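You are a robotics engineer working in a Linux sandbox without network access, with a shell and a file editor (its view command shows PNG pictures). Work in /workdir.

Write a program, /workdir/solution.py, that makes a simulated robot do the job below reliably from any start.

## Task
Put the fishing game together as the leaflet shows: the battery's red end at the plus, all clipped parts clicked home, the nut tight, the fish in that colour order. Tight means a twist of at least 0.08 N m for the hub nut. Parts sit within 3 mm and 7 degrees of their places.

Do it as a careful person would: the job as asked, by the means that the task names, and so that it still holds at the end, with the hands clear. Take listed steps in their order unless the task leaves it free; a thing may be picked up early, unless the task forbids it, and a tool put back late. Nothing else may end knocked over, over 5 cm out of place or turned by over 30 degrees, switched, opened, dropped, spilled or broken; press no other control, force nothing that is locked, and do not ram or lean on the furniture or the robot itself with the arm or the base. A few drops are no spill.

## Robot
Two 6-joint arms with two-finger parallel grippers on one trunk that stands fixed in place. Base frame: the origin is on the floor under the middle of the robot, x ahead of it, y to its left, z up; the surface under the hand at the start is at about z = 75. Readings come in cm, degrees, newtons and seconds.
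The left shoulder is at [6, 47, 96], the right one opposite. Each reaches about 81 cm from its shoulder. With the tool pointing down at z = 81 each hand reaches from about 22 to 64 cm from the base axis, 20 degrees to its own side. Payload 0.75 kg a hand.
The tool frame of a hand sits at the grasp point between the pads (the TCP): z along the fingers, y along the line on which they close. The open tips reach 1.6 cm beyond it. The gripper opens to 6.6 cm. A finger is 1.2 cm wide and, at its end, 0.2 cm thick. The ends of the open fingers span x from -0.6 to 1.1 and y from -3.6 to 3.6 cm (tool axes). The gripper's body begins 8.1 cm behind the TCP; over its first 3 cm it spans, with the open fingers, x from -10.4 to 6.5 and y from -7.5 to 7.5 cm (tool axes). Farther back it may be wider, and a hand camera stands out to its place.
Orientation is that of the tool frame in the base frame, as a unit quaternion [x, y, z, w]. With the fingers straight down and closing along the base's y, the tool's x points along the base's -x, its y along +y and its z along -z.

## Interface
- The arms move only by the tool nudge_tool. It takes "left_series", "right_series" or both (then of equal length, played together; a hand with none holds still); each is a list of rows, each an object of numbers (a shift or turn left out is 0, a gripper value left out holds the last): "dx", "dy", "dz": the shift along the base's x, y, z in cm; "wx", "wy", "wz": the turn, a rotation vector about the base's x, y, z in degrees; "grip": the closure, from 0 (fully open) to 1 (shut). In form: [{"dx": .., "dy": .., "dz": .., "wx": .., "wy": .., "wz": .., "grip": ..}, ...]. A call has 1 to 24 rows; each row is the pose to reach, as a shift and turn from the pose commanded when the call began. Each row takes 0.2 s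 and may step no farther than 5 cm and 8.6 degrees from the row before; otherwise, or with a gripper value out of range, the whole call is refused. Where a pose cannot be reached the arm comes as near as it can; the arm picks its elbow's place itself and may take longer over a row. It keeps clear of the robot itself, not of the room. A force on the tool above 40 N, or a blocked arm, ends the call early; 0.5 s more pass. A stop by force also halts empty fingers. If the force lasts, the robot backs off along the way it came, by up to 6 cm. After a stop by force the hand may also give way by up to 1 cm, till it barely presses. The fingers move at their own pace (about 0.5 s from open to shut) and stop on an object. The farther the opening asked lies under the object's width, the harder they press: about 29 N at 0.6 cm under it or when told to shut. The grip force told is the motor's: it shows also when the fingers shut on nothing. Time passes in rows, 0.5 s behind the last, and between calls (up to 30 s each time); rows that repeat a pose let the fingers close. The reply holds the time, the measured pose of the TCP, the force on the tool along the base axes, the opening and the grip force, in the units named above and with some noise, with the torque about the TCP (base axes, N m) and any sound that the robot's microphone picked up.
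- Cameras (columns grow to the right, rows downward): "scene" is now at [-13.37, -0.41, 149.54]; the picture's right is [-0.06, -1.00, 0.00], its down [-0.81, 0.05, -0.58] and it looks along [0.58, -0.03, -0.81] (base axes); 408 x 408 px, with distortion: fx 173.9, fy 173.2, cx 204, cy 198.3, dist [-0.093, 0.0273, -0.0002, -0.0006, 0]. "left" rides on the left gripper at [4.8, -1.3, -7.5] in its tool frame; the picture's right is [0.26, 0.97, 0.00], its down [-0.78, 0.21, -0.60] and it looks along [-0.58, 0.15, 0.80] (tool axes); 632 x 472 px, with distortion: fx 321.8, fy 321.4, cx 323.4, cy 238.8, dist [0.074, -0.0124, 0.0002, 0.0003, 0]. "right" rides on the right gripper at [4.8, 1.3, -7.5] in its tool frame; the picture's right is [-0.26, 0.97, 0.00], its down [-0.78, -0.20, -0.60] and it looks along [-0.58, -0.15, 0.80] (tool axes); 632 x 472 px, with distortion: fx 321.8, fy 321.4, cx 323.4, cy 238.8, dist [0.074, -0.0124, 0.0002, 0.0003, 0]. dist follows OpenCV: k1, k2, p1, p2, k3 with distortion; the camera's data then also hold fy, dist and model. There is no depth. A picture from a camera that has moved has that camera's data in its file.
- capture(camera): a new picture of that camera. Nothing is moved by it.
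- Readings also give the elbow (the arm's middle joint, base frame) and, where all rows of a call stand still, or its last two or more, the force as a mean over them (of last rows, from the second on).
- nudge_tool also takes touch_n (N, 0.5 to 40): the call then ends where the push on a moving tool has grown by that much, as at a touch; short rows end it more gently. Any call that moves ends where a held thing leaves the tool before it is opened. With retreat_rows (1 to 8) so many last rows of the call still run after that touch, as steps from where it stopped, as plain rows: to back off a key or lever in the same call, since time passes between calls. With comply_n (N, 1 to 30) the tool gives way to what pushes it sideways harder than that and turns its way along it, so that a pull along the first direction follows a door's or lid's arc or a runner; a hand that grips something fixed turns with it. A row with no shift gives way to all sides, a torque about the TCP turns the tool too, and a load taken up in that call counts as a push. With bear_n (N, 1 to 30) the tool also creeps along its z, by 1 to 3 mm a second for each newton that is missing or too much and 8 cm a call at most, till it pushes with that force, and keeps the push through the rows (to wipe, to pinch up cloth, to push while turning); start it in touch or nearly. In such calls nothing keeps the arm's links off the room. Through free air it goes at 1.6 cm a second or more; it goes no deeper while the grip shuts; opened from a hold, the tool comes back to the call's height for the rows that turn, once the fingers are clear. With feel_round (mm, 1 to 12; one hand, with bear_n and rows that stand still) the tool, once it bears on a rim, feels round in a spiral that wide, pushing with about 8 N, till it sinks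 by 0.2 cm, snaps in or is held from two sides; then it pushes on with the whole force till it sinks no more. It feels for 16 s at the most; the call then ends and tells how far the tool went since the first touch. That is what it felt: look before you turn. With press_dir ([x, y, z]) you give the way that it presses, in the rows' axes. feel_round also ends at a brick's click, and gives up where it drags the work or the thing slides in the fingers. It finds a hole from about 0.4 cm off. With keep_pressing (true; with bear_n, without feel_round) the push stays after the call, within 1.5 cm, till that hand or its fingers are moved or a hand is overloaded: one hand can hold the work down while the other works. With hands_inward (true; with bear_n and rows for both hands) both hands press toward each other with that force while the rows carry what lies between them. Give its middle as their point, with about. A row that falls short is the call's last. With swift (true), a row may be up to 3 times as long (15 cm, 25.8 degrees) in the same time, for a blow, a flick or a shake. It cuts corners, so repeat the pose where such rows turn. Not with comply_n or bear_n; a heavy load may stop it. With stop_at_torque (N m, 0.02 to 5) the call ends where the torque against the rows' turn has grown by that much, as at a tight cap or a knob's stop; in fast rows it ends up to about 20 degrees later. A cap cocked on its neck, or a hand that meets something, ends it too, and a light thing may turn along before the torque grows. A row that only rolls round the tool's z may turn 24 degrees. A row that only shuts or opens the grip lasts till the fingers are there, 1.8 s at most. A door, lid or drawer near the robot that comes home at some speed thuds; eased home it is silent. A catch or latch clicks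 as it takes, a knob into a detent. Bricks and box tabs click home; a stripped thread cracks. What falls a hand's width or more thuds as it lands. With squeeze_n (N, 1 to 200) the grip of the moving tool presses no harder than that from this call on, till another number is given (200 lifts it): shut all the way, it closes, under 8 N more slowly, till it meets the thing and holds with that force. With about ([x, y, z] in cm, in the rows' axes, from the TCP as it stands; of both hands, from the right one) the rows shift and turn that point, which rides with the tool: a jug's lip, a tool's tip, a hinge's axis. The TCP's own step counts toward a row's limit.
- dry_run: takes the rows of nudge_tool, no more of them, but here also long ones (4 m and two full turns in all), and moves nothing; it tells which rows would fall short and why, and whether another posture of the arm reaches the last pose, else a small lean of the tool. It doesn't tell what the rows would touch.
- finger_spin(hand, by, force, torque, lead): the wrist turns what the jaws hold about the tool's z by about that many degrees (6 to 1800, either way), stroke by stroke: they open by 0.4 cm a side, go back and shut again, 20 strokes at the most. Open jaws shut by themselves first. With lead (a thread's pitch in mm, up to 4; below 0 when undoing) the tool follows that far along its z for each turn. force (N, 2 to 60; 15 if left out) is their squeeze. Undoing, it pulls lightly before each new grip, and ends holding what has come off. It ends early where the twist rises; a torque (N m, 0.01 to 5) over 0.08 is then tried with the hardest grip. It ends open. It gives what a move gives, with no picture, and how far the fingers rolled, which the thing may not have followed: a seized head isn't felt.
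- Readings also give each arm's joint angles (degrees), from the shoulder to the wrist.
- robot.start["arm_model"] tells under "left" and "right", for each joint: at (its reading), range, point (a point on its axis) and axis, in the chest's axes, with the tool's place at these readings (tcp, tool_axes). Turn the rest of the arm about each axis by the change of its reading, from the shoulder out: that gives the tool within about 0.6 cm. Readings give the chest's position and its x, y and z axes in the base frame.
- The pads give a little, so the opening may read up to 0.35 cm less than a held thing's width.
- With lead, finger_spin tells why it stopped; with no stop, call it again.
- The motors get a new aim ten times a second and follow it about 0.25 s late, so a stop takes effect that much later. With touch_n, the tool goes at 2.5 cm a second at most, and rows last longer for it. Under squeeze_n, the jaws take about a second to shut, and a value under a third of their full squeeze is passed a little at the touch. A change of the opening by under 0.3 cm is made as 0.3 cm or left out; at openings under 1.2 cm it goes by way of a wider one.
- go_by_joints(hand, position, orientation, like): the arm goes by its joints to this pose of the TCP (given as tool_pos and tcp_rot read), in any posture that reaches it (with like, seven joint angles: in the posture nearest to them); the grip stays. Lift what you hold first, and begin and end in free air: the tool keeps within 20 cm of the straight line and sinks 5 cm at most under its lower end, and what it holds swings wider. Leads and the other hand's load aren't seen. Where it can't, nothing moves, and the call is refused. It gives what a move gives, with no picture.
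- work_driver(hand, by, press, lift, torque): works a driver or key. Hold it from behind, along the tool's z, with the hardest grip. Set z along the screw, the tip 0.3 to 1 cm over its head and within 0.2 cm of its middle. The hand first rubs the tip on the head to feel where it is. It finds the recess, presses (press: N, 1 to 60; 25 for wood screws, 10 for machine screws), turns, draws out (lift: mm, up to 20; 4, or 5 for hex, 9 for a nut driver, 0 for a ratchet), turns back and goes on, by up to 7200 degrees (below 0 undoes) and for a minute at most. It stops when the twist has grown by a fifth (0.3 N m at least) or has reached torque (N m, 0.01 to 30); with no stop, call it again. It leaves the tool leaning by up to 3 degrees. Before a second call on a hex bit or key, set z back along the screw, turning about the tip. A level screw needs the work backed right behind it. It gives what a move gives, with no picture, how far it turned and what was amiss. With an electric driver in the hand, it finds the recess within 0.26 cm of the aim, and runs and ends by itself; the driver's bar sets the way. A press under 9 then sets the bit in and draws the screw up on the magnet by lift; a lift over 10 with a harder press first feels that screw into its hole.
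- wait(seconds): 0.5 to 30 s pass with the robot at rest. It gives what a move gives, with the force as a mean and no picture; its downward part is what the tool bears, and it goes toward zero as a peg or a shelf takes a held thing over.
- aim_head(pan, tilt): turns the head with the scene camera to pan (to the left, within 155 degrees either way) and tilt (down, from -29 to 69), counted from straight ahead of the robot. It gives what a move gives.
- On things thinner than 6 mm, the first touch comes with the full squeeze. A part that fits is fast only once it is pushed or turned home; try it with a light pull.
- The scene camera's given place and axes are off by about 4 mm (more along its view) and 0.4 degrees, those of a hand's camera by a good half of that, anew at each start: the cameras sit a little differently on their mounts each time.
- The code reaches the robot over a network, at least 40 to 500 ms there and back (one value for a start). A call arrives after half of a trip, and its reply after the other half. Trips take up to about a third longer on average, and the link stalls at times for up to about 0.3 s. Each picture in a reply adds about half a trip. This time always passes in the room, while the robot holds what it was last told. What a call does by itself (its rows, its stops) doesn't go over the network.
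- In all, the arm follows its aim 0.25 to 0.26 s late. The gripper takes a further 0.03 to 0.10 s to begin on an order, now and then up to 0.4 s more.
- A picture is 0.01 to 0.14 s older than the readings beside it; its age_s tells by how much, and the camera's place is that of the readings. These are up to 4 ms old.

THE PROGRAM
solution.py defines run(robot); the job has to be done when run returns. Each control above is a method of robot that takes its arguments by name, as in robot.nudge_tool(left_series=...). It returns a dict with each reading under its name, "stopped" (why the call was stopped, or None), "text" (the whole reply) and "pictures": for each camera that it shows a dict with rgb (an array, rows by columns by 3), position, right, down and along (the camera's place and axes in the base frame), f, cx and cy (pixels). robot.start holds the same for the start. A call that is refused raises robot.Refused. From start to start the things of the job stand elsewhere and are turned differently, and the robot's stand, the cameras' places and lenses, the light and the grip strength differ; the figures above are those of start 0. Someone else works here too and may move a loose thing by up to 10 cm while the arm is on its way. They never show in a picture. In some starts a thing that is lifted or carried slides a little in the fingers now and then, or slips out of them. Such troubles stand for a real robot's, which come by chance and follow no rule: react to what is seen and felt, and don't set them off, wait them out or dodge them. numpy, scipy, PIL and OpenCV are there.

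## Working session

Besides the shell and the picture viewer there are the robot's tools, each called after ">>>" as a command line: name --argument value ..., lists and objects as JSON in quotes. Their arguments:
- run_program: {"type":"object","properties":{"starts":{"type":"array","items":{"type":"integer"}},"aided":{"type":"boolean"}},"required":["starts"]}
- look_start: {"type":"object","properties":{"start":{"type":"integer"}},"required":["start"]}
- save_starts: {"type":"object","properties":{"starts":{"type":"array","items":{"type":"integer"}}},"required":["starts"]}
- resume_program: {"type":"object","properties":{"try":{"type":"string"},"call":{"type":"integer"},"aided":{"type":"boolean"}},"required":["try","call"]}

Start 0 reads:
time: 0.0
left_tool_pos: [34.76, 5.57, 97.55]
left_tcp_rot: [0.004, 1.0, 0.009, -0.007]
left_force: [-0.7, 0.0, -0.3]
left_torque: [0.02, -0.01, 0.02]
left_width: 6.6
left_grasp_force: 0.0
left_joint angles: [55.2, 31.9, 0.0, 59.7, 0.1, 89.8, 54.7]
left_elbow: [17.91, 29.8, 118.32]
right_tool_pos: [42.25, -33.16, 105.59]
right_tcp_rot: [-0.001, 1.0, -0.003, -0.01]
right_force: [0.9, -0.2, -0.6]
right_torque: [0.02, 0.04, 0.01]
right_width: 6.6
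right_grasp_force: 0.0
right_joint angles: [20.8, 6.3, 0.0, 82.9, 0.1, 92.0, 20.7]
right_elbow: [14.6, -43.72, 125.19]
chest position: [0.04, 0.02, 96.01]
chest axes: [[1.0, 0.0, 0.0], [0.0, 1.0, 0.0], [0.0, 0.0, 1.0]]
head pan, tilt: [-3.2, 54.4]
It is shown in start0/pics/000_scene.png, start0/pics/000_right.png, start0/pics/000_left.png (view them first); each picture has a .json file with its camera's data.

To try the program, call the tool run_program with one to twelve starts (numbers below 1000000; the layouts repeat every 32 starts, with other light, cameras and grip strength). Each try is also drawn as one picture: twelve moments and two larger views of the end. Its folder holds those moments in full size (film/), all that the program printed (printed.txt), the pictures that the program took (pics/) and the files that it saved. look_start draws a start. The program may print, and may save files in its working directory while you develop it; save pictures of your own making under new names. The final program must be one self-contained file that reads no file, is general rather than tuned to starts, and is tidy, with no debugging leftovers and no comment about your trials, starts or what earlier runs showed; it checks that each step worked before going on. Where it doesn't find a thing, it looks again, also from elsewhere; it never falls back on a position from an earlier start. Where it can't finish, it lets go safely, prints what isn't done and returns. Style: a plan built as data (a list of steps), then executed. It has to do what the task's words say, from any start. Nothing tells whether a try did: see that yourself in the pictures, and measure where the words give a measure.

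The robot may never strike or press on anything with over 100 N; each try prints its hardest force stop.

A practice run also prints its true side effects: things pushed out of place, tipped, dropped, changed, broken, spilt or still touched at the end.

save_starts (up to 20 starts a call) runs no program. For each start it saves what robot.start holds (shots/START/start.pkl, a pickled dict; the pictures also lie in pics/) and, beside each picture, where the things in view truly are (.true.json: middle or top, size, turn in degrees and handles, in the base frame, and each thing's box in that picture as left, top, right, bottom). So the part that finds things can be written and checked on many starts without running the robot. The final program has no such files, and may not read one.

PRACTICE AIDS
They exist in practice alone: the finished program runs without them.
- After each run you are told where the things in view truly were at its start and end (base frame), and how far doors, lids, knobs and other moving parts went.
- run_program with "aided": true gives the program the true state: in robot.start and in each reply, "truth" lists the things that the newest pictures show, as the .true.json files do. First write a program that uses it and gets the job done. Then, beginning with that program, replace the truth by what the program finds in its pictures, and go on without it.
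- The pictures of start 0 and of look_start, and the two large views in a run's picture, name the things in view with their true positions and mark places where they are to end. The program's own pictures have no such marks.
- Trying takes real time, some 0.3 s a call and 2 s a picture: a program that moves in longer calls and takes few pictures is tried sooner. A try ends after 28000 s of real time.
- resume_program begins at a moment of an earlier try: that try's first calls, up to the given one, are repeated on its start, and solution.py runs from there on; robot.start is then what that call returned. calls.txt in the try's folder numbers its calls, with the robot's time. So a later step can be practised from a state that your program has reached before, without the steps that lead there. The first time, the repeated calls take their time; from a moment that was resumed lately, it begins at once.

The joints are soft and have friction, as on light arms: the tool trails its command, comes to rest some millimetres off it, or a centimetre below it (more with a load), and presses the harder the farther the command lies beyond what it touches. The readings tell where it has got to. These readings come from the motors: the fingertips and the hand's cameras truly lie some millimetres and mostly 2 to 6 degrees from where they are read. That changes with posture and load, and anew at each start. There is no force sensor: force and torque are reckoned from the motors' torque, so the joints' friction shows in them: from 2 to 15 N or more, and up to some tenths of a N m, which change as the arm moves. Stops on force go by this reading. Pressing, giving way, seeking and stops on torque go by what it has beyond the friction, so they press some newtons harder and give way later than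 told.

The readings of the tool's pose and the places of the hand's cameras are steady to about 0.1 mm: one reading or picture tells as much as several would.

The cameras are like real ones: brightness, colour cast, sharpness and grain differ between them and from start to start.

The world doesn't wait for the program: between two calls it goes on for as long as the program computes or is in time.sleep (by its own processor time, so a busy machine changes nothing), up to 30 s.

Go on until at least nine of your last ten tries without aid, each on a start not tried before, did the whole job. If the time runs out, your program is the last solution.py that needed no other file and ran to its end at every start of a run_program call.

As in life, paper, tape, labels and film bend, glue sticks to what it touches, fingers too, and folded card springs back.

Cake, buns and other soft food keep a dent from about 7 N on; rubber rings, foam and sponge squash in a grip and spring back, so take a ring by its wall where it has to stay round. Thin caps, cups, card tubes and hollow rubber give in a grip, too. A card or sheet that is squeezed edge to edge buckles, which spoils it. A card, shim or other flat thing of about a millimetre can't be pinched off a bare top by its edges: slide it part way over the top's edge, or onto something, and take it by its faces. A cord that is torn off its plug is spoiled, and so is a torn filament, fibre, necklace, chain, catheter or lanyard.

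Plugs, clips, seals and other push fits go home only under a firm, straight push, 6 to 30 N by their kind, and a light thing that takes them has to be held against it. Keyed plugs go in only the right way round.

```bash
cd /workdir; ls -laR . | head -60; nproc; free -g; python3 -c "import numpy, scipy, cv2, PIL; print(numpy.__version__, scipy.__version__, cv2.__version__, PIL.__version__)"; python3 --version
```

```text
.:
total 16
drwxr-xr-x  4 agent agent 4096 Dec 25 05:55 .
drwxr-xr-x 22 root  root  4096 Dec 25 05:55 ..
drwxr-xr-x  2 agent agent 4096 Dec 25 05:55 pics
drwxr-xr-x  3 agent agent 4096 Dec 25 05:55 start0

./pics:
total 8
drwxr-xr-x 2 agent agent 4096 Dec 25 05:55 .
drwxr-xr-x 4 agent agent 4096 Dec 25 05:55 ..

./start0:
total 12
drwxr-xr-x 3 agent agent 4096 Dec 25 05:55 .
drwxr-xr-x 4 agent agent 4096 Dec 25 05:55 ..
drwxr-xr-x 2 agent agent 4096 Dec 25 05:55 pics

./start0/pics:
total 1092
drwxr-xr-x 2 agent agent   4096 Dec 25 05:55 .
drwxr-xr-x 3 agent agent   4096 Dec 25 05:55 ..
-rw-r--r-- 1 agent agent    271 Jan  1  1970 000_left.json
-rw-r--r-- 1 agent agent 399754 Jan  1  1970 000_left.png
-rw-r--r-- 1 agent agent    275 Jan  1  1970 000_right.json
-rw-r--r-- 1 agent agent 459976 Jan  1  1970 000_right.png
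-rw-r--r-- 1 agent agent    277 Jan  1  1970 000_scene.json
-rw-r--r-- 1 agent agent 233273 Jan  1  1970 000_scene.png
2
               total        used        free      shared  buff/cache   available
Mem:               3           0           3           0           0           3
Swap:              0           0           0
2.3.5 1.16.1 4.12.0 12.3.0
Python 3.13.15
```

View /workdir/start0/pics/000_scene.png

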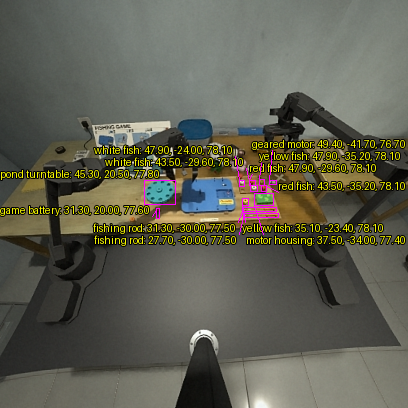

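View /workdir/start0/pics/000_right.png

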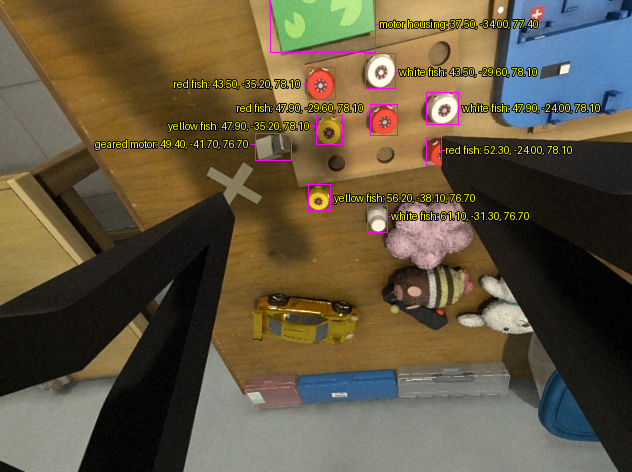

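View /workdir/start0/pics/000_left.png

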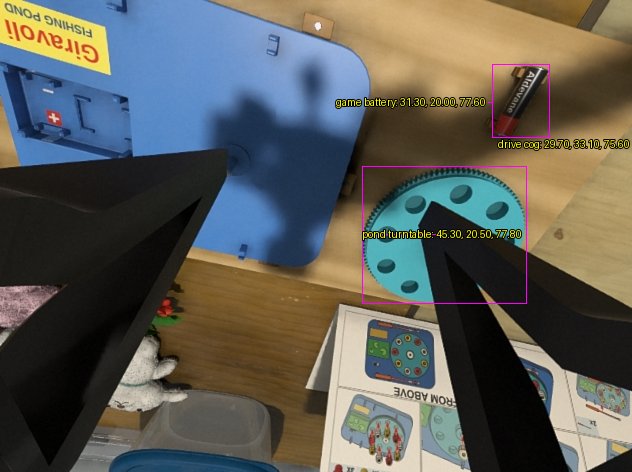

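>>> save_starts --starts '[0,1,2,3,4,5,6,7]'

```text
shots/0: start.pkl, pics/000_scene.true.json, pics/000_right.true.json, pics/000_left.true.json
shots/1: start.pkl, pics/000_scene.true.json, pics/000_right.true.json, pics/000_left.true.json
shots/2: start.pkl, pics/000_scene.true.json, pics/000_right.true.json, pics/000_left.true.json
shots/3: start.pkl, pics/000_scene.true.json, pics/000_right.true.json, pics/000_left.true.json
shots/4: start.pkl, pics/000_scene.true.json, pics/000_right.true.json, pics/000_left.true.json
shots/5: start.pkl, pics/000_scene.true.json, pics/000_right.true.json, pics/000_left.true.json
shots/6: start.pkl, pics/000_scene.true.json, pics/000_right.true.json, pics/000_left.true.json
shots/7: start.pkl, pics/000_scene.true.json, pics/000_right.true.json, pics/000_left.true.json
```

```bash
cd /workdir; cat start0/pics/*.json; ls -R shots | head -40
```

```text
{"position": [30.09, 4.18, 105.08], "right": [-0.2482, 0.9684, 0.022], "down": [0.7848, 0.1877, 0.5906], "along": [0.5679, 0.1638, -0.8067], "f": 321.8, "cx": 323.4, "cy": 238.8, "fy": 321.4, "dist": [0.074, -0.0124, 0.0002, 0.0003, 0], "model": "radial", "age_s": 0.023}{"position": [37.62, -31.94, 113.23], "right": [0.2542, 0.9671, -0.008], "down": [0.7861, -0.2018, 0.5842], "along": [0.5635, -0.1547, -0.8115], "f": 321.8, "cx": 323.4, "cy": 238.8, "fy": 321.4, "dist": [0.074, -0.0124, 0.0002, 0.0003, 0], "model": "radial", "age_s": 0.047}{"position": [-13.37, -0.41, 149.54], "right": [-0.0558, -0.9984, 0.0], "down": [-0.8116, 0.0454, -0.5825], "along": [0.5816, -0.0325, -0.8129], "f": 173.9, "cx": 204.0, "cy": 198.3, "fy": 173.2, "dist": [-0.093, 0.0273, -0.0002, -0.0006, 0], "model": "radial", "age_s": 0.033}shots:
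0
1
2
3
4
5
6
7

shots/0:
pics
start.pkl

shots/0/pics:
000_left.json
000_left.png
000_left.true.json
000_right.json
000_right.png
000_right.true.json
000_scene.json
000_scene.png
000_scene.true.json

shots/1:
pics
start.pkl

shots/1/pics:
000_left.json
000_left.png
000_left.true.json
000_right.json
000_right.png
000_right.true.json
000_scene.json
000_scene.png
000_scene.true.json
```

```bash
cd /workdir; python3 -c "
import json
for c in ['scene','right','left']:
    d=json.load(open(f'shots/0/pics/000_{c}.true.json'))
    print(c, type(d))
    for t in (d if isinstance(d,list) else d.items()): print('  ',t)
"
python3 -c "
import pickle
d=pickle.load(open('shots/0/start.pkl','rb'))
for k,v in d.items():
    if k!='pictures': print(k, repr(v)[:2500])
for k,v in d['pictures'].items(): print(k, {a:(b if a!='rgb' else b.shape) for a,b in v.items()})
"
```

```text
scene <class 'dict'>
   ('time_s', 0.0)
   ('things', [{'name': 'pond turntable', 'centre': [45.3, 20.5, 77.8], 'size': [15.8, 15.8, 2.8], 'yaw': -90.0, 'tilt': 0, 'foot_top_z': [76.4, 79.2], 'box': [144, 180, 175, 204]}, {'name': 'red fish', 'centre': [47.9, -29.6, 78.1], 'size': [2.6, 2.6, 3.4], 'yaw': -90.0, 'tilt': 0, 'foot_top_z': [76.4, 79.8], 'box': [249, 180, 255, 185]}, {'name': 'yellow fish', 'centre': [35.1, -23.4, 78.1], 'size': [2.6, 2.6, 3.4], 'yaw': -68.0, 'tilt': 0, 'foot_top_z': [76.4, 79.8], 'box': [242, 198, 248, 205]}, {'name': 'white fish', 'centre': [61.1, -31.3, 76.7], 'size': [2.6, 2.6, 3.4], 'yaw': -10.0, 'tilt': 180, 'foot_top_z': [75.0, 78.4]}, {'name': 'red fish', 'centre': [43.5, -35.2, 78.1], 'size': [2.6, 2.6, 3.4], 'yaw': -90.0, 'tilt': 0, 'foot_top_z': [76.4, 79.8], 'box': [261, 185, 266, 191]}, {'name': 'yellow fish', 'centre': [47.9, -35.2, 78.1], 'size': [2.6, 2.6, 3.4], 'yaw':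 -90.0, 'tilt': 0, 'foot_top_z': [76.4, 79.8], 'box': [259, 179, 264, 185]}, {'name': 'white fish', 'centre': [43.5, -29.6, 78.1], 'size': [2.6, 2.6, 3.4], 'yaw': -90.0, 'tilt': 0, 'foot_top_z': [76.4, 79.8], 'box': [250, 185, 257, 191]}, {'name': 'red fish', 'centre': [52.3, -24.0, 78.1], 'size': [2.6, 2.6, 3.4], 'yaw': -90.0, 'tilt': 0, 'foot_top_z': [76.4, 79.8]}, {'name': 'yellow fish', 'centre': [56.2, -38.1, 76.7], 'size': [2.6, 2.6, 3.4], 'yaw': 159.0, 'tilt': 0, 'foot_top_z': [75.0, 78.4]}, {'name': 'white fish', 'centre': [47.9, -24.0, 78.1], 'size': [2.6, 2.6, 3.4], 'yaw': -90.0, 'tilt': 0, 'foot_top_z': [76.4, 79.8], 'box': [239, 180, 244, 186]}, {'name': 'game battery', 'centre': [31.3, 20.0, 77.6], 'size': [1.4, 5.0, 1.4], 'yaw': -90.0, 'tilt': 0, 'foot_top_z': [76.9, 78.3], 'box': [156, 208, 159, 218]}, {'name': 'geared motor', 'centre': [49.4, -41.7, 76.7], 'size': [4.0, 2.2, 2.7], 'yaw': 105.0, 'tilt': 140, 'foot_top_z': [74.3, 79.0], 'box': [269, 180, 276, 184]}, {'name': 'drive cog', 'centre': [29.7, 33.1, 75.6], 'size': [2.3, 2.3, 1.2], 'yaw': 120.0, 'tilt': 0, 'foot_top_z': [75.0, 76.2]}, {'name': 'motor housing', 'centre': [37.5, -34.0, 77.4], 'size': [8.5, 5.9, 2.0], 'yaw': -90.0, 'tilt': 0, 'foot_top_z': [76.4, 78.4], 'box': [254, 193, 273, 205]}, {'name': 'fishing rod', 'centre': [31.3, -30.0, 77.5], 'size': [17.2, 1.2, 1.2], 'yaw': -90.0, 'tilt': 0, 'foot_top_z': [76.9, 78.1], 'box': [242, 207, 276, 211]}, {'name': 'fishing rod', 'centre': [27.7, -30.0, 77.5], 'size': [17.2, 1.2, 1.2], 'yaw': -90.0, 'tilt': 0, 'foot_top_z': [76.9, 78.1], 'box': [243, 213, 278, 217]}])
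right <class 'dict'>
   ('time_s', 0.0)
   ('things', [{'name': 'pond turntable', 'centre': [45.3, 20.5, 77.8], 'size': [15.8, 15.8, 2.8], 'yaw': -90.0, 'tilt': 0, 'foot_top_z': [76.4, 79.2]}, {'name': 'red fish', 'centre': [47.9, -29.6, 78.1], 'size': [2.6, 2.6, 3.4], 'yaw': -90.0, 'tilt': 0, 'foot_top_z': [76.4, 79.8], 'box': [370, 104, 397, 135]}, {'name': 'yellow fish', 'centre': [35.1, -23.4, 78.1], 'size': [2.6, 2.6, 3.4], 'yaw': -68.0, 'tilt': 0, 'foot_top_z': [76.4, 79.8]}, {'name': 'white fish', 'centre': [61.1, -31.3, 76.7], 'size': [2.6, 2.6, 3.4], 'yaw': -10.0, 'tilt': 180, 'foot_top_z': [75.0, 78.4], 'box': [367, 205, 387, 232]}, {'name': 'red fish', 'centre': [43.5, -35.2, 78.1], 'size': [2.6, 2.6, 3.4], 'yaw': -90.0, 'tilt': 0, 'foot_top_z': [76.4, 79.8], 'box': [307, 67, 335, 99]}, {'name': 'yellow fish', 'centre': [47.9, -35.2, 78.1], 'size': [2.6, 2.6, 3.4], 'yaw': -90.0, 'tilt': 0, 'foot_top_z': [76.4, 79.8], 'box': [316, 115, 342, 144]}, {'name': 'white fish', 'centre': [43.5, -29.6, 78.1], 'size': [2.6, 2.6, 3.4], 'yaw': -90.0, 'tilt': 0, 'foot_top_z': [76.4, 79.8], 'box': [365, 53, 395, 88]}, {'name': 'red fish', 'centre': [52.3, -24.0, 78.1], 'size': [2.6, 2.6, 3.4], 'yaw': -90.0, 'tilt': 0, 'foot_top_z': [76.4, 79.8], 'box': [426, 137, 441, 165]}, {'name': 'yellow fish', 'centre': [56.2, -38.1, 76.7], 'size': [2.6, 2.6, 3.4], 'yaw': 159.0, 'tilt': 0, 'foot_top_z': [75.0, 78.4], 'box': [308, 184, 330, 210]}, {'name': 'white fish', 'centre': [47.9, -24.0, 78.1], 'size': [2.6, 2.6, 3.4], 'yaw': -90.0, 'tilt': 0, 'foot_top_z': [76.4, 79.8], 'box': [426, 92, 458, 124]}, {'name': 'game battery', 'centre': [31.3, 20.0, 77.6], 'size': [1.4, 5.0, 1.4], 'yaw': -90.0, 'tilt': 0, 'foot_top_z': [76.9, 78.3]}, {'name': 'geared motor', 'centre': [49.4, -41.7, 76.7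], 'size': [4.0, 2.2, 2.7], 'yaw': 105.0, 'tilt': 140, 'foot_top_z': [74.3, 79.0], 'box': [255, 133, 291, 160]}, {'name': 'drive cog', 'centre': [29.7, 33.1, 75.6], 'size': [2.3, 2.3, 1.2], 'yaw': 120.0, 'tilt': 0, 'foot_top_z': [75.0, 76.2]}, {'name': 'motor housing', 'centre': [37.5, -34.0, 77.4], 'size': [8.5, 5.9, 2.0], 'yaw': -90.0, 'tilt': 0, 'foot_top_z': [76.4, 78.4], 'box': [270, -1, 375, 52]}, {'name': 'fishing rod', 'centre': [31.3, -30.0, 77.5], 'size': [17.2, 1.2, 1.2], 'yaw': -90.0, 'tilt': 0, 'foot_top_z': [76.9, 78.1]}, {'name': 'fishing rod', 'centre': [27.7, -30.0, 77.5], 'size': [17.2, 1.2, 1.2], 'yaw': -90.0, 'tilt': 0, 'foot_top_z': [76.9, 78.1]}])
left <class 'dict'>
   ('time_s', 0.0)
   ('things', [{'name': 'pond turntable', 'centre': [45.3, 20.5, 77.8], 'size': [15.8, 15.8, 2.8], 'yaw': -90.0, 'tilt': 0, 'foot_top_z': [76.4, 79.2], 'box': [362, 166, 526, 303]}, {'name': 'red fish', 'centre': [47.9, -29.6, 78.1], 'size': [2.6, 2.6, 3.4], 'yaw': -90.0, 'tilt': 0, 'foot_top_z': [76.4, 79.8]}, {'name': 'yellow fish', 'centre': [35.1, -23.4, 78.1], 'size': [2.6, 2.6, 3.4], 'yaw': -68.0, 'tilt': 0, 'foot_top_z': [76.4, 79.8]}, {'name': 'white fish', 'centre': [61.1, -31.3, 76.7], 'size': [2.6, 2.6, 3.4], 'yaw': -10.0, 'tilt': 180, 'foot_top_z': [75.0, 78.4]}, {'name': 'red fish', 'centre': [43.5, -35.2, 78.1], 'size': [2.6, 2.6, 3.4], 'yaw': -90.0, 'tilt': 0, 'foot_top_z': [76.4, 79.8]}, {'name': 'yellow fish', 'centre': [47.9, -35.2, 78.1], 'size': [2.6, 2.6, 3.4], 'yaw': -90.0, 'tilt': 0, 'foot_top_z': [76.4, 79.8]}, {'name': 'white fish', 'centre': [43.5, -29.6, 78.1], 'size': [2.6, 2.6, 3.4], 'yaw': -90.0, 'tilt': 0, 'foot_top_z': [76.4, 79.8]}, {'name': 'red fish', 'centre': [52.3, -24.0, 78.1], 'size': [2.6, 2.6, 3.4], 'yaw': -90.0, 'tilt': 0, 'foot_top_z':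 [76.4, 79.8]}, {'name': 'yellow fish', 'centre': [56.2, -38.1, 76.7], 'size': [2.6, 2.6, 3.4], 'yaw': 159.0, 'tilt': 0, 'foot_top_z': [75.0, 78.4]}, {'name': 'white fish', 'centre': [47.9, -24.0, 78.1], 'size': [2.6, 2.6, 3.4], 'yaw': -90.0, 'tilt': 0, 'foot_top_z': [76.4, 79.8]}, {'name': 'game battery', 'centre': [31.3, 20.0, 77.6], 'size': [1.4, 5.0, 1.4], 'yaw': -90.0, 'tilt': 0, 'foot_top_z': [76.9, 78.3], 'box': [492, 64, 549, 137]}, {'name': 'geared motor', 'centre': [49.4, -41.7, 76.7], 'size': [4.0, 2.2, 2.7], 'yaw': 105.0, 'tilt': 140, 'foot_top_z': [74.3, 79.0]}, {'name': 'drive cog', 'centre': [29.7, 33.1, 75.6], 'size': [2.3, 2.3, 1.2], 'yaw': 120.0, 'tilt': 0, 'foot_top_z': [75.0, 76.2], 'box': [638, 104, 654, 134]}, {'name': 'motor housing', 'centre': [37.5, -34.0, 77.4], 'size': [8.5, 5.9, 2.0], 'yaw': -90.0, 'tilt': 0, 'foot_top_z': [76.4, 78.4]}, {'name': 'fishing rod', 'centre': [31.3, -30.0, 77.5], 'size': [17.2, 1.2, 1.2], 'yaw': -90.0, 'tilt': 0, 'foot_top_z': [76.9, 78.1]}, {'name': 'fishing rod', 'centre': [27.7, -30.0, 77.5], 'size': [17.2, 1.2, 1.2], 'yaw': -90.0, 'tilt': 0, 'foot_top_z': [76.9, 78.1]}])
stopped None
text 'time: 0.0\nleft_tool_pos: [34.76, 5.57, 97.55]\nleft_tcp_rot: [0.004, 1.0, 0.009, -0.007]\nleft_force: [-0.7, 0.0, -0.3]\nleft_torque: [0.02, -0.01, 0.02]\nleft_width: 6.6\nleft_grasp_force: 0.0\nleft_joint angles: [55.2, 31.9, 0.0, 59.7, 0.1, 89.8, 54.7]\nleft_elbow: [17.91, 29.8, 118.32]\nright_tool_pos: [42.25, -33.16, 105.59]\nright_tcp_rot: [-0.001, 1.0, -0.003, -0.01]\nright_force: [0.9, -0.2, -0.6]\nright_torque: [0.02, 0.04, 0.01]\nright_width: 6.6\nright_grasp_force: 0.0\nright_joint angles: [20.8, 6.3, 0.0, 82.9, 0.1, 92.0, 20.7]\nright_elbow: [14.6, -43.72, 125.19]\nchest position: [0.04, 0.02, 96.01]\nchest axes: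 [[1.0, 0.0, 0.0], [0.0, 1.0, 0.0], [0.0, 0.0, 1.0]]\nhead pan, tilt: [-3.2, 54.4]'
time 0.0
left_tool_pos [34.76, 5.57, 97.55]
left_tcp_rot [0.004, 1.0, 0.009, -0.007]
left_force [-0.7, 0.0, -0.3]
left_torque [0.02, -0.01, 0.02]
left_width 6.6
left_grasp_force 0.0
left_joint angles [55.2, 31.9, 0.0, 59.7, 0.1, 89.8, 54.7]
left_elbow [17.91, 29.8, 118.32]
right_tool_pos [42.25, -33.16, 105.59]
right_tcp_rot [-0.001, 1.0, -0.003, -0.01]
right_force [0.9, -0.2, -0.6]
right_torque [0.02, 0.04, 0.01]
right_width 6.6
right_grasp_force 0.0
right_joint angles [20.8, 6.3, 0.0, 82.9, 0.1, 92.0, 20.7]
right_elbow [14.6, -43.72, 125.19]
chest position [0.04, 0.02, 96.01]
chest axes [[1.0, 0.0, 0.0], [0.0, 1.0, 0.0], [0.0, 0.0, 1.0]]
head pan, tilt [-3.2, 54.4]
arm_model {'left': {'at': [55.18, 31.88, 0.0, 59.68, 0.12, 89.79, 54.71], 'range': [[-175.0, 175.0], [-104.0, 70.0], [0.0, 0.0], [2.0, 178.0], [-175.0, 175.0], [-105.0, 126.0], [-175.0, 175.0]], 'point': [[6.0, 47.0, -4.81], [6.0, 47.0, 0.0], [6.0, 47.0, 0.0], [17.93, 29.84, 22.33], [29.35, 13.43, 21.79], [35.06, 5.22, 21.52], [34.9, 5.41, 11.04]], 'axis': [[0.0, 0.0, -1.0], [0.8209, 0.571, 0.0], [0.0, 0.0, 0.0], [0.8209, 0.571, 0.0], [-0.5708, 0.8206, 0.0271], [0.8209, 0.5711, -0.0022], [0.0151, -0.018, 0.9997]], 'slides': [False, False, False, False, False, False, False], 'tcp': [34.76, 5.58, 1.55], 'tool_axes': [[-0.9999, 0.0072, 0.0145], [0.0074, 0.9998, 0.0179], [-0.0143, 0.018, -0.9997]]}, 'right': {'at': [20.84, 6.33, 0.0, 82.88, 0.09, 91.95, 20.66], 'range': [[-175.0, 175.0], [-104.0, 70.0], [0.0, 0.0], [2.0, 178.0], [-175.0, 175.0], [-105.0, 126.0], [-175.0, 175.0]], 'point': [[6.0, -47.0, -4.8], [6.0, -47.0, 0.0], [6.0, -47.0, 0.0], [14.62, -43.72, 29.16], [33.31, -36.6, 29.44], [42.66, -33.05, 29.57], [42.45, -33.11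, 19.1]], 'axis': [[0.0, 0.0, 1.0], [-0.3558, 0.9346, 0.0], [0.0, 0.0, 0.0], [-0.3558, 0.9346, 0.0], [0.9345, 0.3557, 0.0137], [-0.3558, 0.9346, 0.0016], [-0.0196, -0.0057, -0.9998]], 'slides': [False, False, False, False, False, False, False], 'tcp': [42.27, -33.16, 9.6], 'tool_axes': [[-0.9998, -0.0023, 0.0188], [-0.0024, 1.0, -0.0057], [-0.0188, -0.0057, -0.9998]]}}
scene {'position': array([-13.37,  -0.41, 149.54]), 'right': array([-0.0558, -0.9984,  0.    ]), 'down': array([-0.8116,  0.0454, -0.5825]), 'along': array([ 0.5816, -0.0325, -0.8129]), 'f': 173.9, 'cx': 204.0, 'cy': 198.3, 'fy': 173.2, 'dist': array([-0.093 ,  0.0273, -0.0002, -0.0006,  0.    ]), 'model': 'radial', 'age_s': 0.033, 'rgb': (408, 408, 3)}
right {'position': array([ 37.62, -31.94, 113.23]), 'right': array([ 0.2542,  0.9671, -0.008 ]), 'down': array([ 0.7861, -0.2018,  0.5842]), 'along': array([ 0.5635, -0.1547, -0.8115]), 'f': 321.8, 'cx': 323.4, 'cy': 238.8, 'fy': 321.4, 'dist': array([ 0.074 , -0.0124,  0.0002,  0.0003,  0.    ]), 'model': 'radial', 'age_s': 0.047, 'rgb': (472, 632, 3)}
left {'position': array([ 30.09,   4.18, 105.08]), 'right': array([-0.2482,  0.9684,  0.022 ]), 'down': array([0.7848, 0.1877, 0.5906]), 'along': array([ 0.5679,  0.1638, -0.8067]), 'f': 321.8, 'cx': 323.4, 'cy': 238.8, 'fy': 321.4, 'dist': array([ 0.074 , -0.0124,  0.0002,  0.0003,  0.    ]), 'model': 'radial', 'age_s': 0.023, 'rgb': (472, 632, 3)}
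```

```bash
cd /workdir; mkdir -p v; cat > mont.py <<'E'
import sys
from PIL import Image
def mont(paths, out, cols=2, scale=1.0, crop=None):
    ims=[Image.open(p).convert('RGB') for p in paths]
    if crop: ims=[i.crop(crop) for i in ims]
    ims=[i.resize((int(i.width*scale),int(i.height*scale)),Image.LANCZOS) for i in ims]
    w=max(i.width for i in ims);h=max(i.height for i in ims)
    rows=(len(ims)+cols-1)//cols
    M=Image.new('RGB',(w*cols,h*rows))
    for k,i in enumerate(ims): M.paste(i,((k%cols)*w,(k//cols)*h))
    M.save(out)
E
python3 -c "
from mont import *
mont([f'shots/{i}/pics/000_scene.png' for i in range(8)],'v/a.png',2,3,(70,100,340,240))
"
```

```text
(no output)
```

View /workdir/v/a.png

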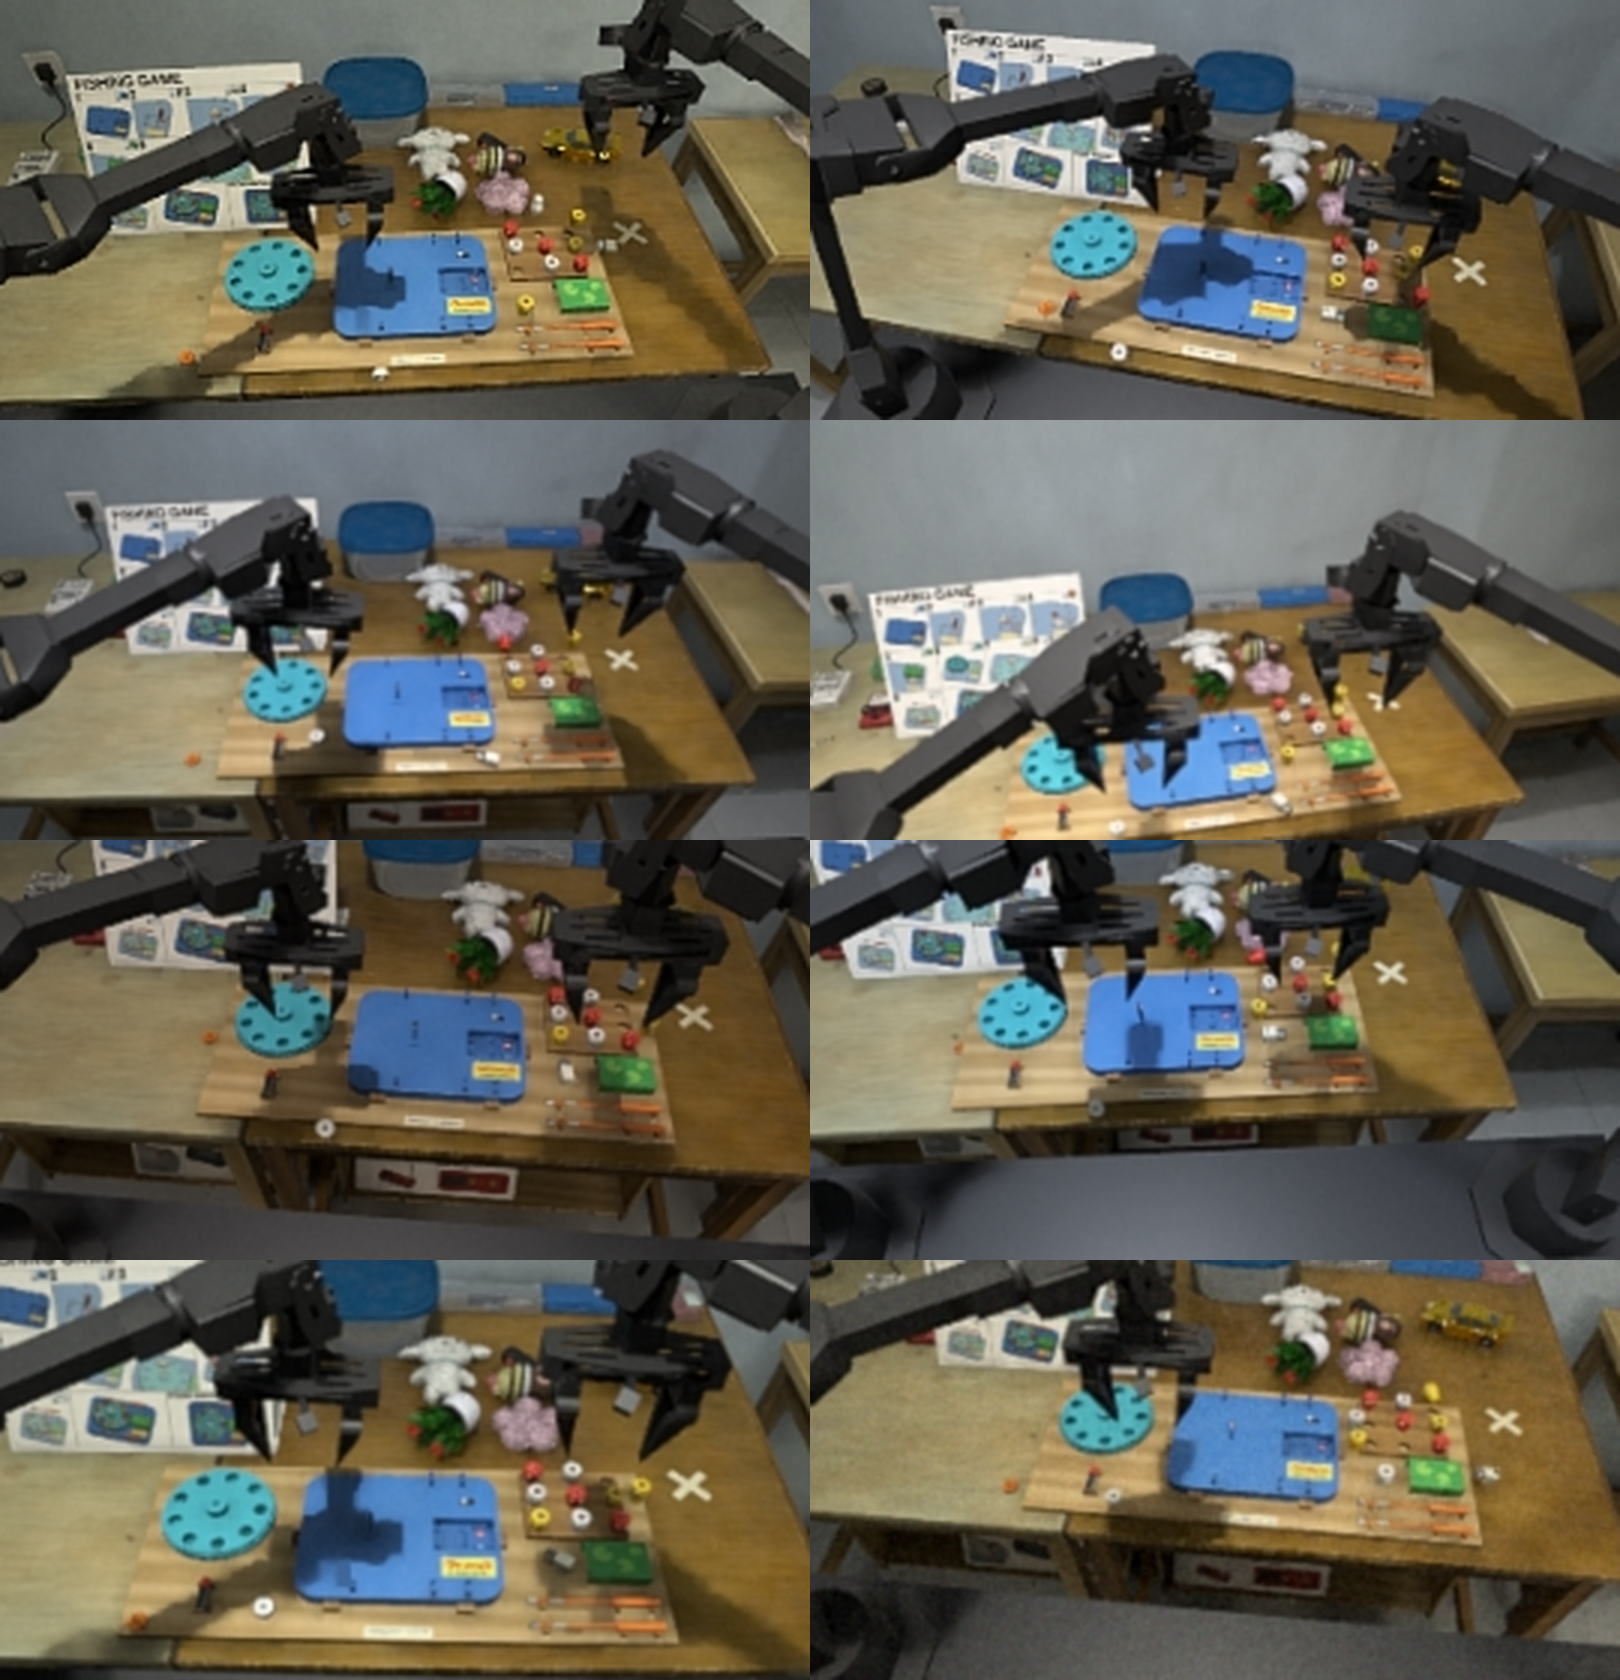

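>>> look_start --start 1

```text
time: 0.0
left_tool_pos: [38.33, 16.59, 97.68]
left_tcp_rot: [0.001, 1.0, 0.008, -0.009]
left_force: [-0.1, 0.2, -0.4]
left_torque: [0.0, 0.0, -0.01]
left_width: 6.6
left_grasp_force: 0.0
left_joint angles: [43.2, 18.6, 0.0, 80.7, 0.1, 82.0, 43.1]
left_elbow: [17.08, 36.61, 122.49]
right_tool_pos: [32.72, -13.14, 99.69]
right_tcp_rot: [-0.002, 1.0, -0.008, -0.008]
right_force: [1.0, 0.0, -1.1]
right_torque: [-0.04, -0.02, -0.03]
right_width: 6.6
right_grasp_force: 0.0
right_joint angles: [51.6, 15.6, 0.0, 81.4, 0.1, 84.3, 51.4]
right_elbow: [14.59, -36.2, 123.3]
chest position: [-0.0, -0.0, 96.01]
chest axes: [[1.0, 0.0, 0.0], [0.0, 1.0, 0.0], [0.0, 0.0, 1.0]]
head pan, tilt: [10.9, 54.5]
pictures: runs/002_start1/pics/000_scene.png, runs/002_start1/pics/000_right.png, runs/002_start1/pics/000_left.png
```

```bash
cd /workdir; python3 -c "
import json,pickle
for s in range(8):
    seen={}
    print('start',s)
    d=json.load(open(f'shots/{s}/pics/000_scene.true.json'))
    for t in d['things']: print('  ',t['name'],t['centre'],t['yaw'],t['tilt'], {k:v for k,v in t.items() if k not in('name','centre','yaw','tilt','size','foot_top_z','box')} or '')
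    if s>=2: break
print([k for k in d])
"
```

```text
start 0
   pond turntable [45.3, 20.5, 77.8] -90.0 0 
   red fish [47.9, -29.6, 78.1] -90.0 0 
   yellow fish [35.1, -23.4, 78.1] -68.0 0 
   white fish [61.1, -31.3, 76.7] -10.0 180 
   red fish [43.5, -35.2, 78.1] -90.0 0 
   yellow fish [47.9, -35.2, 78.1] -90.0 0 
   white fish [43.5, -29.6, 78.1] -90.0 0 
   red fish [52.3, -24.0, 78.1] -90.0 0 
   yellow fish [56.2, -38.1, 76.7] 159.0 0 
   white fish [47.9, -24.0, 78.1] -90.0 0 
   game battery [31.3, 20.0, 77.6] -90.0 0 
   geared motor [49.4, -41.7, 76.7] 105.0 140 
   drive cog [29.7, 33.1, 75.6] 120.0 0 
   motor housing [37.5, -34.0, 77.4] -90.0 0 
   fishing rod [31.3, -30.0, 77.5] -90.0 0 
   fishing rod [27.7, -30.0, 77.5] -90.0 0 
start 1
   pond turntable [45.3, 35.5, 77.8] -90.0 0 
   red fish [47.9, -14.6, 78.1] -90.0 0 
   yellow fish [43.5, -9.0, 78.1] -90.0 0 
   white fish [52.3, -14.6, 78.1] -90.0 0 
   red fish [43.3, -23.4, 78.1] -83.0 0 
   yellow fish [47.9, -20.2, 78.1] -90.0 0 
   white fish [43.5, -14.6, 78.1] -90.0 0 
   red fish [52.3, -9.0, 78.1] -90.0 0 
   yellow fish [52.5, -22.8, 78.1] -172.0 0 
   white fish [47.9, -9.0, 78.1] -90.0 0 
   game battery [31.3, 35.0, 77.6] -90.0 0 
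   geared motor [37.7, -9.0, 77.7] -90.0 0 
   drive cog [30.2, 38.9, 77.0] 46.0 0 
   motor housing [37.5, -19.0, 77.4] -90.0 0 
   hub nut [24.9, 24.3, 76.1] 73.0 36 
   fishing rod [31.3, -15.0, 77.5] -90.0 0 
start 2
   pond turntable [55.3, 20.5, 77.8] -90.0 0 
   red fish [57.9, -29.6, 78.1] -90.0 0 
   yellow fish [53.5, -24.0, 78.1] -90.0 0 
   white fish [62.3, -29.6, 78.1] -90.0 0 
   red fish [53.5, -35.2, 78.1] -90.0 0 
   yellow fish [57.9, -35.2, 78.1] -90.0 0 
   white fish [53.5, -29.6, 78.1] -90.0 0 
   red fish [68.0, -24.2, 76.2] -98.0 88 
   yellow fish [68.2, -38.8, 76.7] -179.0 0 
   white fish [57.9, -24.0, 78.1] -90.0 0 
   game battery [41.3, 20.0, 77.6] -90.0 0 
   geared motor [38.1, -16.5, 77.5] 65.0 90 
   drive cog [40.2, 35.7, 75.6] 23.0 0 
   motor housing [47.5, -34.0, 77.4] -90.0 0 
   hub nut [43.3, 13.4, 77.1] -150.0 0 
   fishing rod [41.3, -30.0, 77.5] -90.0 0 
['time_s', 'things']
```

```bash
cd /workdir; python3 -c "
from mont import *
mont(['runs/002_start1/pics/000_left.png','runs/002_start1/pics/000_right.png'],'v/a.png',2,1.3)
"
cat > solution.py <<'E'
import numpy as np
from scipy.spatial.transform import Rotation as R
from PIL import Image
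def run(robot):
    st=robot.start
    print(st['text'])
    print([m for m in dir(robot) if not m.startswith('_')])
    def pose(r,h): return np.array(r[h+'_tool_pos']), R.from_quat(r[h+'_tcp_rot'])
    down=R.from_quat([0,1,0,0])
    r=st
    def go(h,p,rot,r):
        p0,r0=pose(r,h)
        d=np.array(p)-p0; w=(rot*r0.inv()).as_rotvec(degrees=True)
        n=int(max(np.linalg.norm(d)/3,np.linalg.norm(w)/6,1))+1
        rows=[dict(dx=d[0]*k/n,dy=d[1]*k/n,dz=d[2]*k/n,wx=w[0]*k/n,wy=w[1]*k/n,wz=w[2]*k/n) for k in range(1,n+1)]
        r=robot.nudge_tool(**{h+'_series':rows})
        print(r['text'], list(r['pictures']))
        return r
    for i,(p,pitch) in enumerate([((45,28,98),-25),((52,33,97),-25),((52,23,97),-25),((54,33,90),-35),((54,23,90),-35),((54,18,92),-35),((54,38,92),-35)]):
        r=go('left',p,R.from_euler('y',pitch,degrees=True)*down,r)
        c=robot.capture(camera='left')
        print(c['text'])
E
```

```text
(no output)
```

View /workdir/v/a.png

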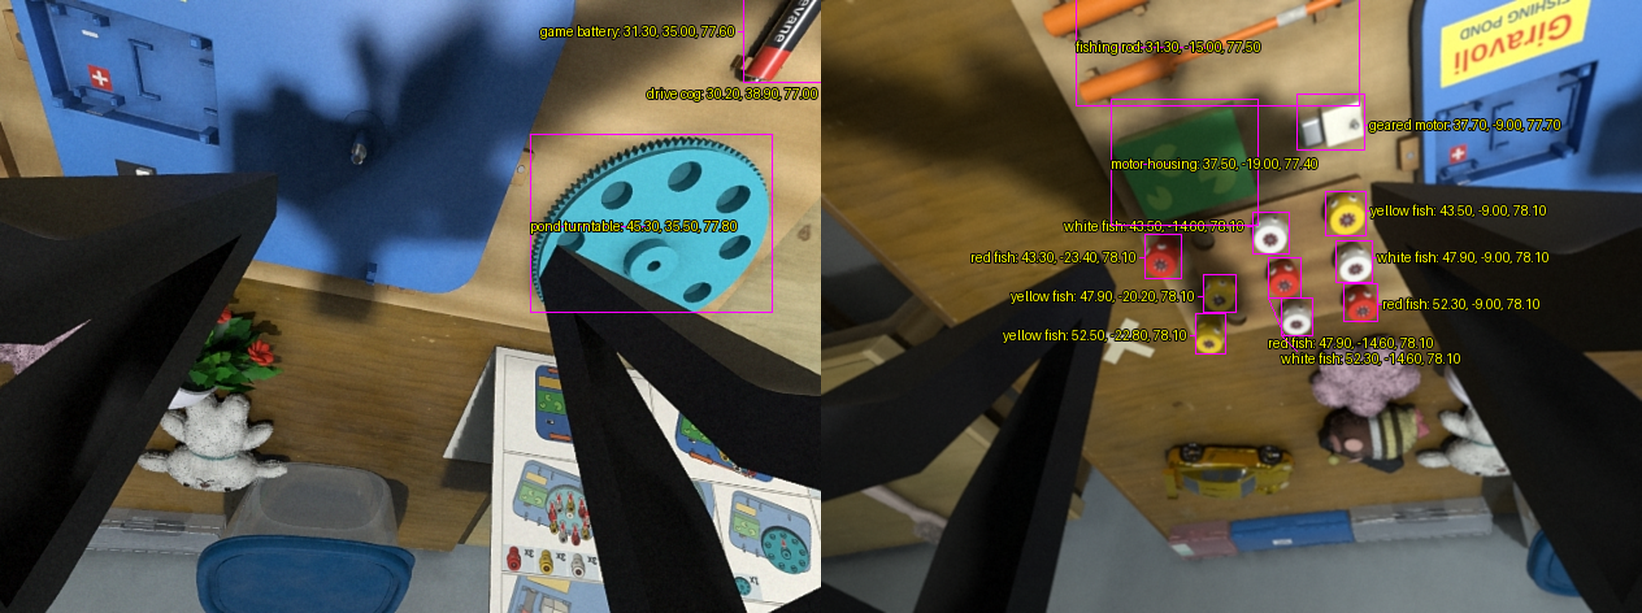

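>>> run_program --starts '[0]'

```text
start 0: the program ran to its end; ended at 12 s after 14 calls; force stops 0; side effects: none; picture: runs/003_start0/film.png
truly, at the start (base frame, cm): pond turntable middle [45.3, 20.5, 77.8], turned -90.0 degrees; red fish middle [47.9, -29.6, 78.1], turned -90.0 degrees; yellow fish middle [35.1, -23.4, 78.1], turned -68.0 degrees; white fish middle [61.1, -31.3, 76.7], turned -10.0 degrees; red fish middle [43.5, -35.2, 78.1], turned -90.0 degrees; yellow fish middle [47.9, -35.2, 78.1], turned -90.0 degrees; white fish middle [43.5, -29.6, 78.1], turned -90.0 degrees; red fish middle [52.3, -24.0, 78.1], turned -90.0 degrees; yellow fish middle [56.2, -38.1, 76.7], turned 159.0 degrees; white fish middle [47.9, -24.0, 78.1], turned -90.0 degrees; game battery middle [31.3, 20.0, 77.6], turned -90.0 degrees; geared motor middle [49.4, -41.7, 76.7], turned 105.0 degrees; drive cog middle [29.7, 33.1, 75.6], turned 120.0 degrees; motor housing middle [37.5, -34.0, 77.4], turned -90.0 degrees; fishing rod middle [31.3, -30.0, 77.5], turned -90.0 degrees; fishing rod middle [27.7, -30.0, 77.5], turned -90.0 degrees
truly, at the end (base frame, cm): pond turntable middle [45.3, 20.5, 77.8], turned -90.0 degrees; red fish middle [47.9, -29.6, 78.1], turned -90.0 degrees; yellow fish middle [35.1, -23.4, 78.1], turned -68.0 degrees; white fish middle [61.1, -31.3, 76.7], turned -10.0 degrees; red fish middle [43.5, -35.2, 78.1], turned -90.0 degrees; yellow fish middle [47.9, -35.2, 78.1], turned -90.0 degrees; white fish middle [43.5, -29.6, 78.1], turned -90.0 degrees; red fish middle [52.3, -24.0, 78.1], turned -90.0 degrees; yellow fish middle [56.2, -38.1, 76.7], turned 159.0 degrees; white fish middle [47.9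, -24.0, 78.1], turned -90.0 degrees; game battery middle [31.3, 20.0, 77.6], turned -90.0 degrees; geared motor middle [49.4, -41.7, 76.7], turned 105.0 degrees; motor housing middle [37.5, -34.0, 77.4], turned -90.0 degrees; fishing rod middle [31.3, -30.0, 77.5], turned -90.0 degrees; fishing rod middle [27.7, -30.0, 77.5], turned -90.0 degrees; fishing game leaflet middle [67.8, 34.3, 88.3], turned -90.0 degrees
 tool's z of: [220.0, -130.0]
chest position: [0.04, 0.02, 96.01]
chest axes: [[1.0, 0.0, 0.0], [0.0, 1.0, 0.0], [0.0, 0.0, 1.0]]
head pan, tilt: [-3.2, 54.4] []
taken
time: 8.5
left_tool_pos: [53.44, 23.45, 90.17]
left_tcp_rot: [-0.002, 0.953, 0.0, 0.304]
left_force: [-6.5, 5.8, 0.6]
left_torque: [-0.02, -0.03, -0.11]
left_width: 6.6
left_grasp_force: 0.1
left_joint angles: [33.3, 22.4, 0.0, 97.6, -34.4, 34.4, 57.8]
left_elbow: [20.21, 37.71, 121.5]
right_tool_pos: [42.24, -33.18, 105.63]
right_tcp_rot: [-0.001, 1.0, -0.003, -0.011]
right_force: [-1.8, -0.5, -0.8]
right_torque: [0.02, -0.05, -0.02]
right_width: 6.6
right_grasp_force: 0.1
right_joint angles: [20.8, 6.4, 0.0, 82.8, 0.1, 92.1, 20.7]
right_elbow: [14.6, -43.72, 125.19]
left joints allow a turn about the tool's z of: [230.0, -110.0]
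chest position: [0.04, 0.02, 96.01]
chest axes: [[1.0, 0.0, 0.0], [0.0, 1.0, 0.0], [0.0, 0.0, 1.0]]
head pan, tilt: [-3.2, 54.4] []
taken
time: 9.6
left_tool_pos: [54.33, 18.11, 91.97]
left_tcp_rot: [-0.003, 0.953, 0.0, 0.303]
left_force: [-7.1, 6.7, -0.4]
left_torque: [-0.02, -0.07, 0.07]
left_width: 6.6
left_grasp_force: 0.0
left_joint angles: [38.2, 27.5, 0.0, 85.2, -31.7, 42.8, 57.3]
left_elbow: [21.0, 35.17, 119.91]
right_tool_pos: [42.25, -33.18, 105.63]
right_tcp_rot: [-0.001, 1.0, -0.003, -0.011]
right_force: [-1.5, 0.0, -0.1]
right_torque: [-0.03, -0.04, -0.01]
right_width: 6.6
right_grasp_force: 0.0
right_joint angles: [20.8, 6.4, 0.0, 82.8, 0.1, 92.1, 20.7]
right_elbow: [14.6, -43.72, 125.19]
left joints allow a turn about the tool's z of: [230.0, -110.0]
chest position: [0.04, 0.02, 96.01]
chest axes: [[1.0, 0.0, 0.0], [0.0, 1.0, 0.0], [0.0, 0.0, 1.0]]
head pan, tilt: [-3.2, 54.4] []
taken
time: 11.8
left_tool_pos: [54.04, 37.82, 91.72]
left_tcp_rot: [-0.001, 0.956, -0.001, 0.294]
left_force: [8.2, -2.5, -2.9]
left_torque: [0.03, 0.07, 0.06]
left_width: 6.6
left_grasp_force: 0.1
left_joint angles: [13.9, 12.7, 0.0, 108.9, -17.6, 26.2, 27.7]
left_elbow: [17.99, 44.0, 124.0]
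right_tool_pos: [42.25, -33.18, 105.64]
right_tcp_rot: [-0.001, 1.0, -0.003, -0.01]
right_force: [-1.5, -0.9, -0.6]
right_torque: [0.02, -0.04, -0.01]
right_width: 6.6
right_grasp_force: 0.0
right_joint angles: [20.8, 6.4, 0.0, 82.8, 0.1, 92.1, 20.6]
right_elbow: [14.6, -43.72, 125.19]
left joints allow a turn about the tool's z of: [200.0, -150.0]
chest position: [0.04, 0.02, 96.01]
chest axes: [[1.0, 0.0, 0.0], [0.0, 1.0, 0.0], [0.0, 0.0, 1.0]]
head pan, tilt: [-3.2, 54.4] []
taken
```

```bash
cd /workdir; ls runs/003_start0 runs/003_start0/pics; head -c 600 runs/003_start0/calls.txt; grep -a "capture\|nudge" runs/003_start0/printed.txt | head -3; python3 -c "
from PIL import Image
import glob
ps=sorted(glob.glob('runs/003_start0/pics/*left.png'))
print(ps)
ims=[Image.open(p).rotate(180) for p in ps]
M=Image.new('RGB',(632*3,472*3))
for k,i in enumerate(ims): M.paste(i,((k%3)*632,(k//3)*472))
M.save('v/a.png')
"
```

```text
runs/003_start0:
calls.txt
film
film.png
pics
printed.txt
solution.py

runs/003_start0/pics:
000_left.json
000_left.png
000_right.json
000_right.png
000_scene.json
000_scene.png
002_left.json
002_left.png
004_left.json
004_left.png
007_left.json
007_left.png
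009_left.json
009_left.png
011_left.json
011_left.png
013_left.json
013_left.png
016_left.json
016_left.png
1 2.4 s nudge_tool
2 2.5 s capture
3 3.7 s nudge_tool
4 3.8 s capture
5 5.2 s nudge_tool
6 5.3 s capture
7 7.0 s nudge_tool
8 7.0 s capture
9 8.5 s nudge_tool
10 8.6 s capture
11 9.6 s nudge_tool
12 9.7 s capture
13 11.8 s nudge_tool
14 11.8 s capture
['runs/003_start0/pics/000_left.png', 'runs/003_start0/pics/002_left.png', 'runs/003_start0/pics/004_left.png', 'runs/003_start0/pics/007_left.png', 'runs/003_start0/pics/009_left.png', 'runs/003_start0/pics/011_left.png', 'runs/003_start0/pics/013_left.png', 'runs/003_start0/pics/016_left.png']
```

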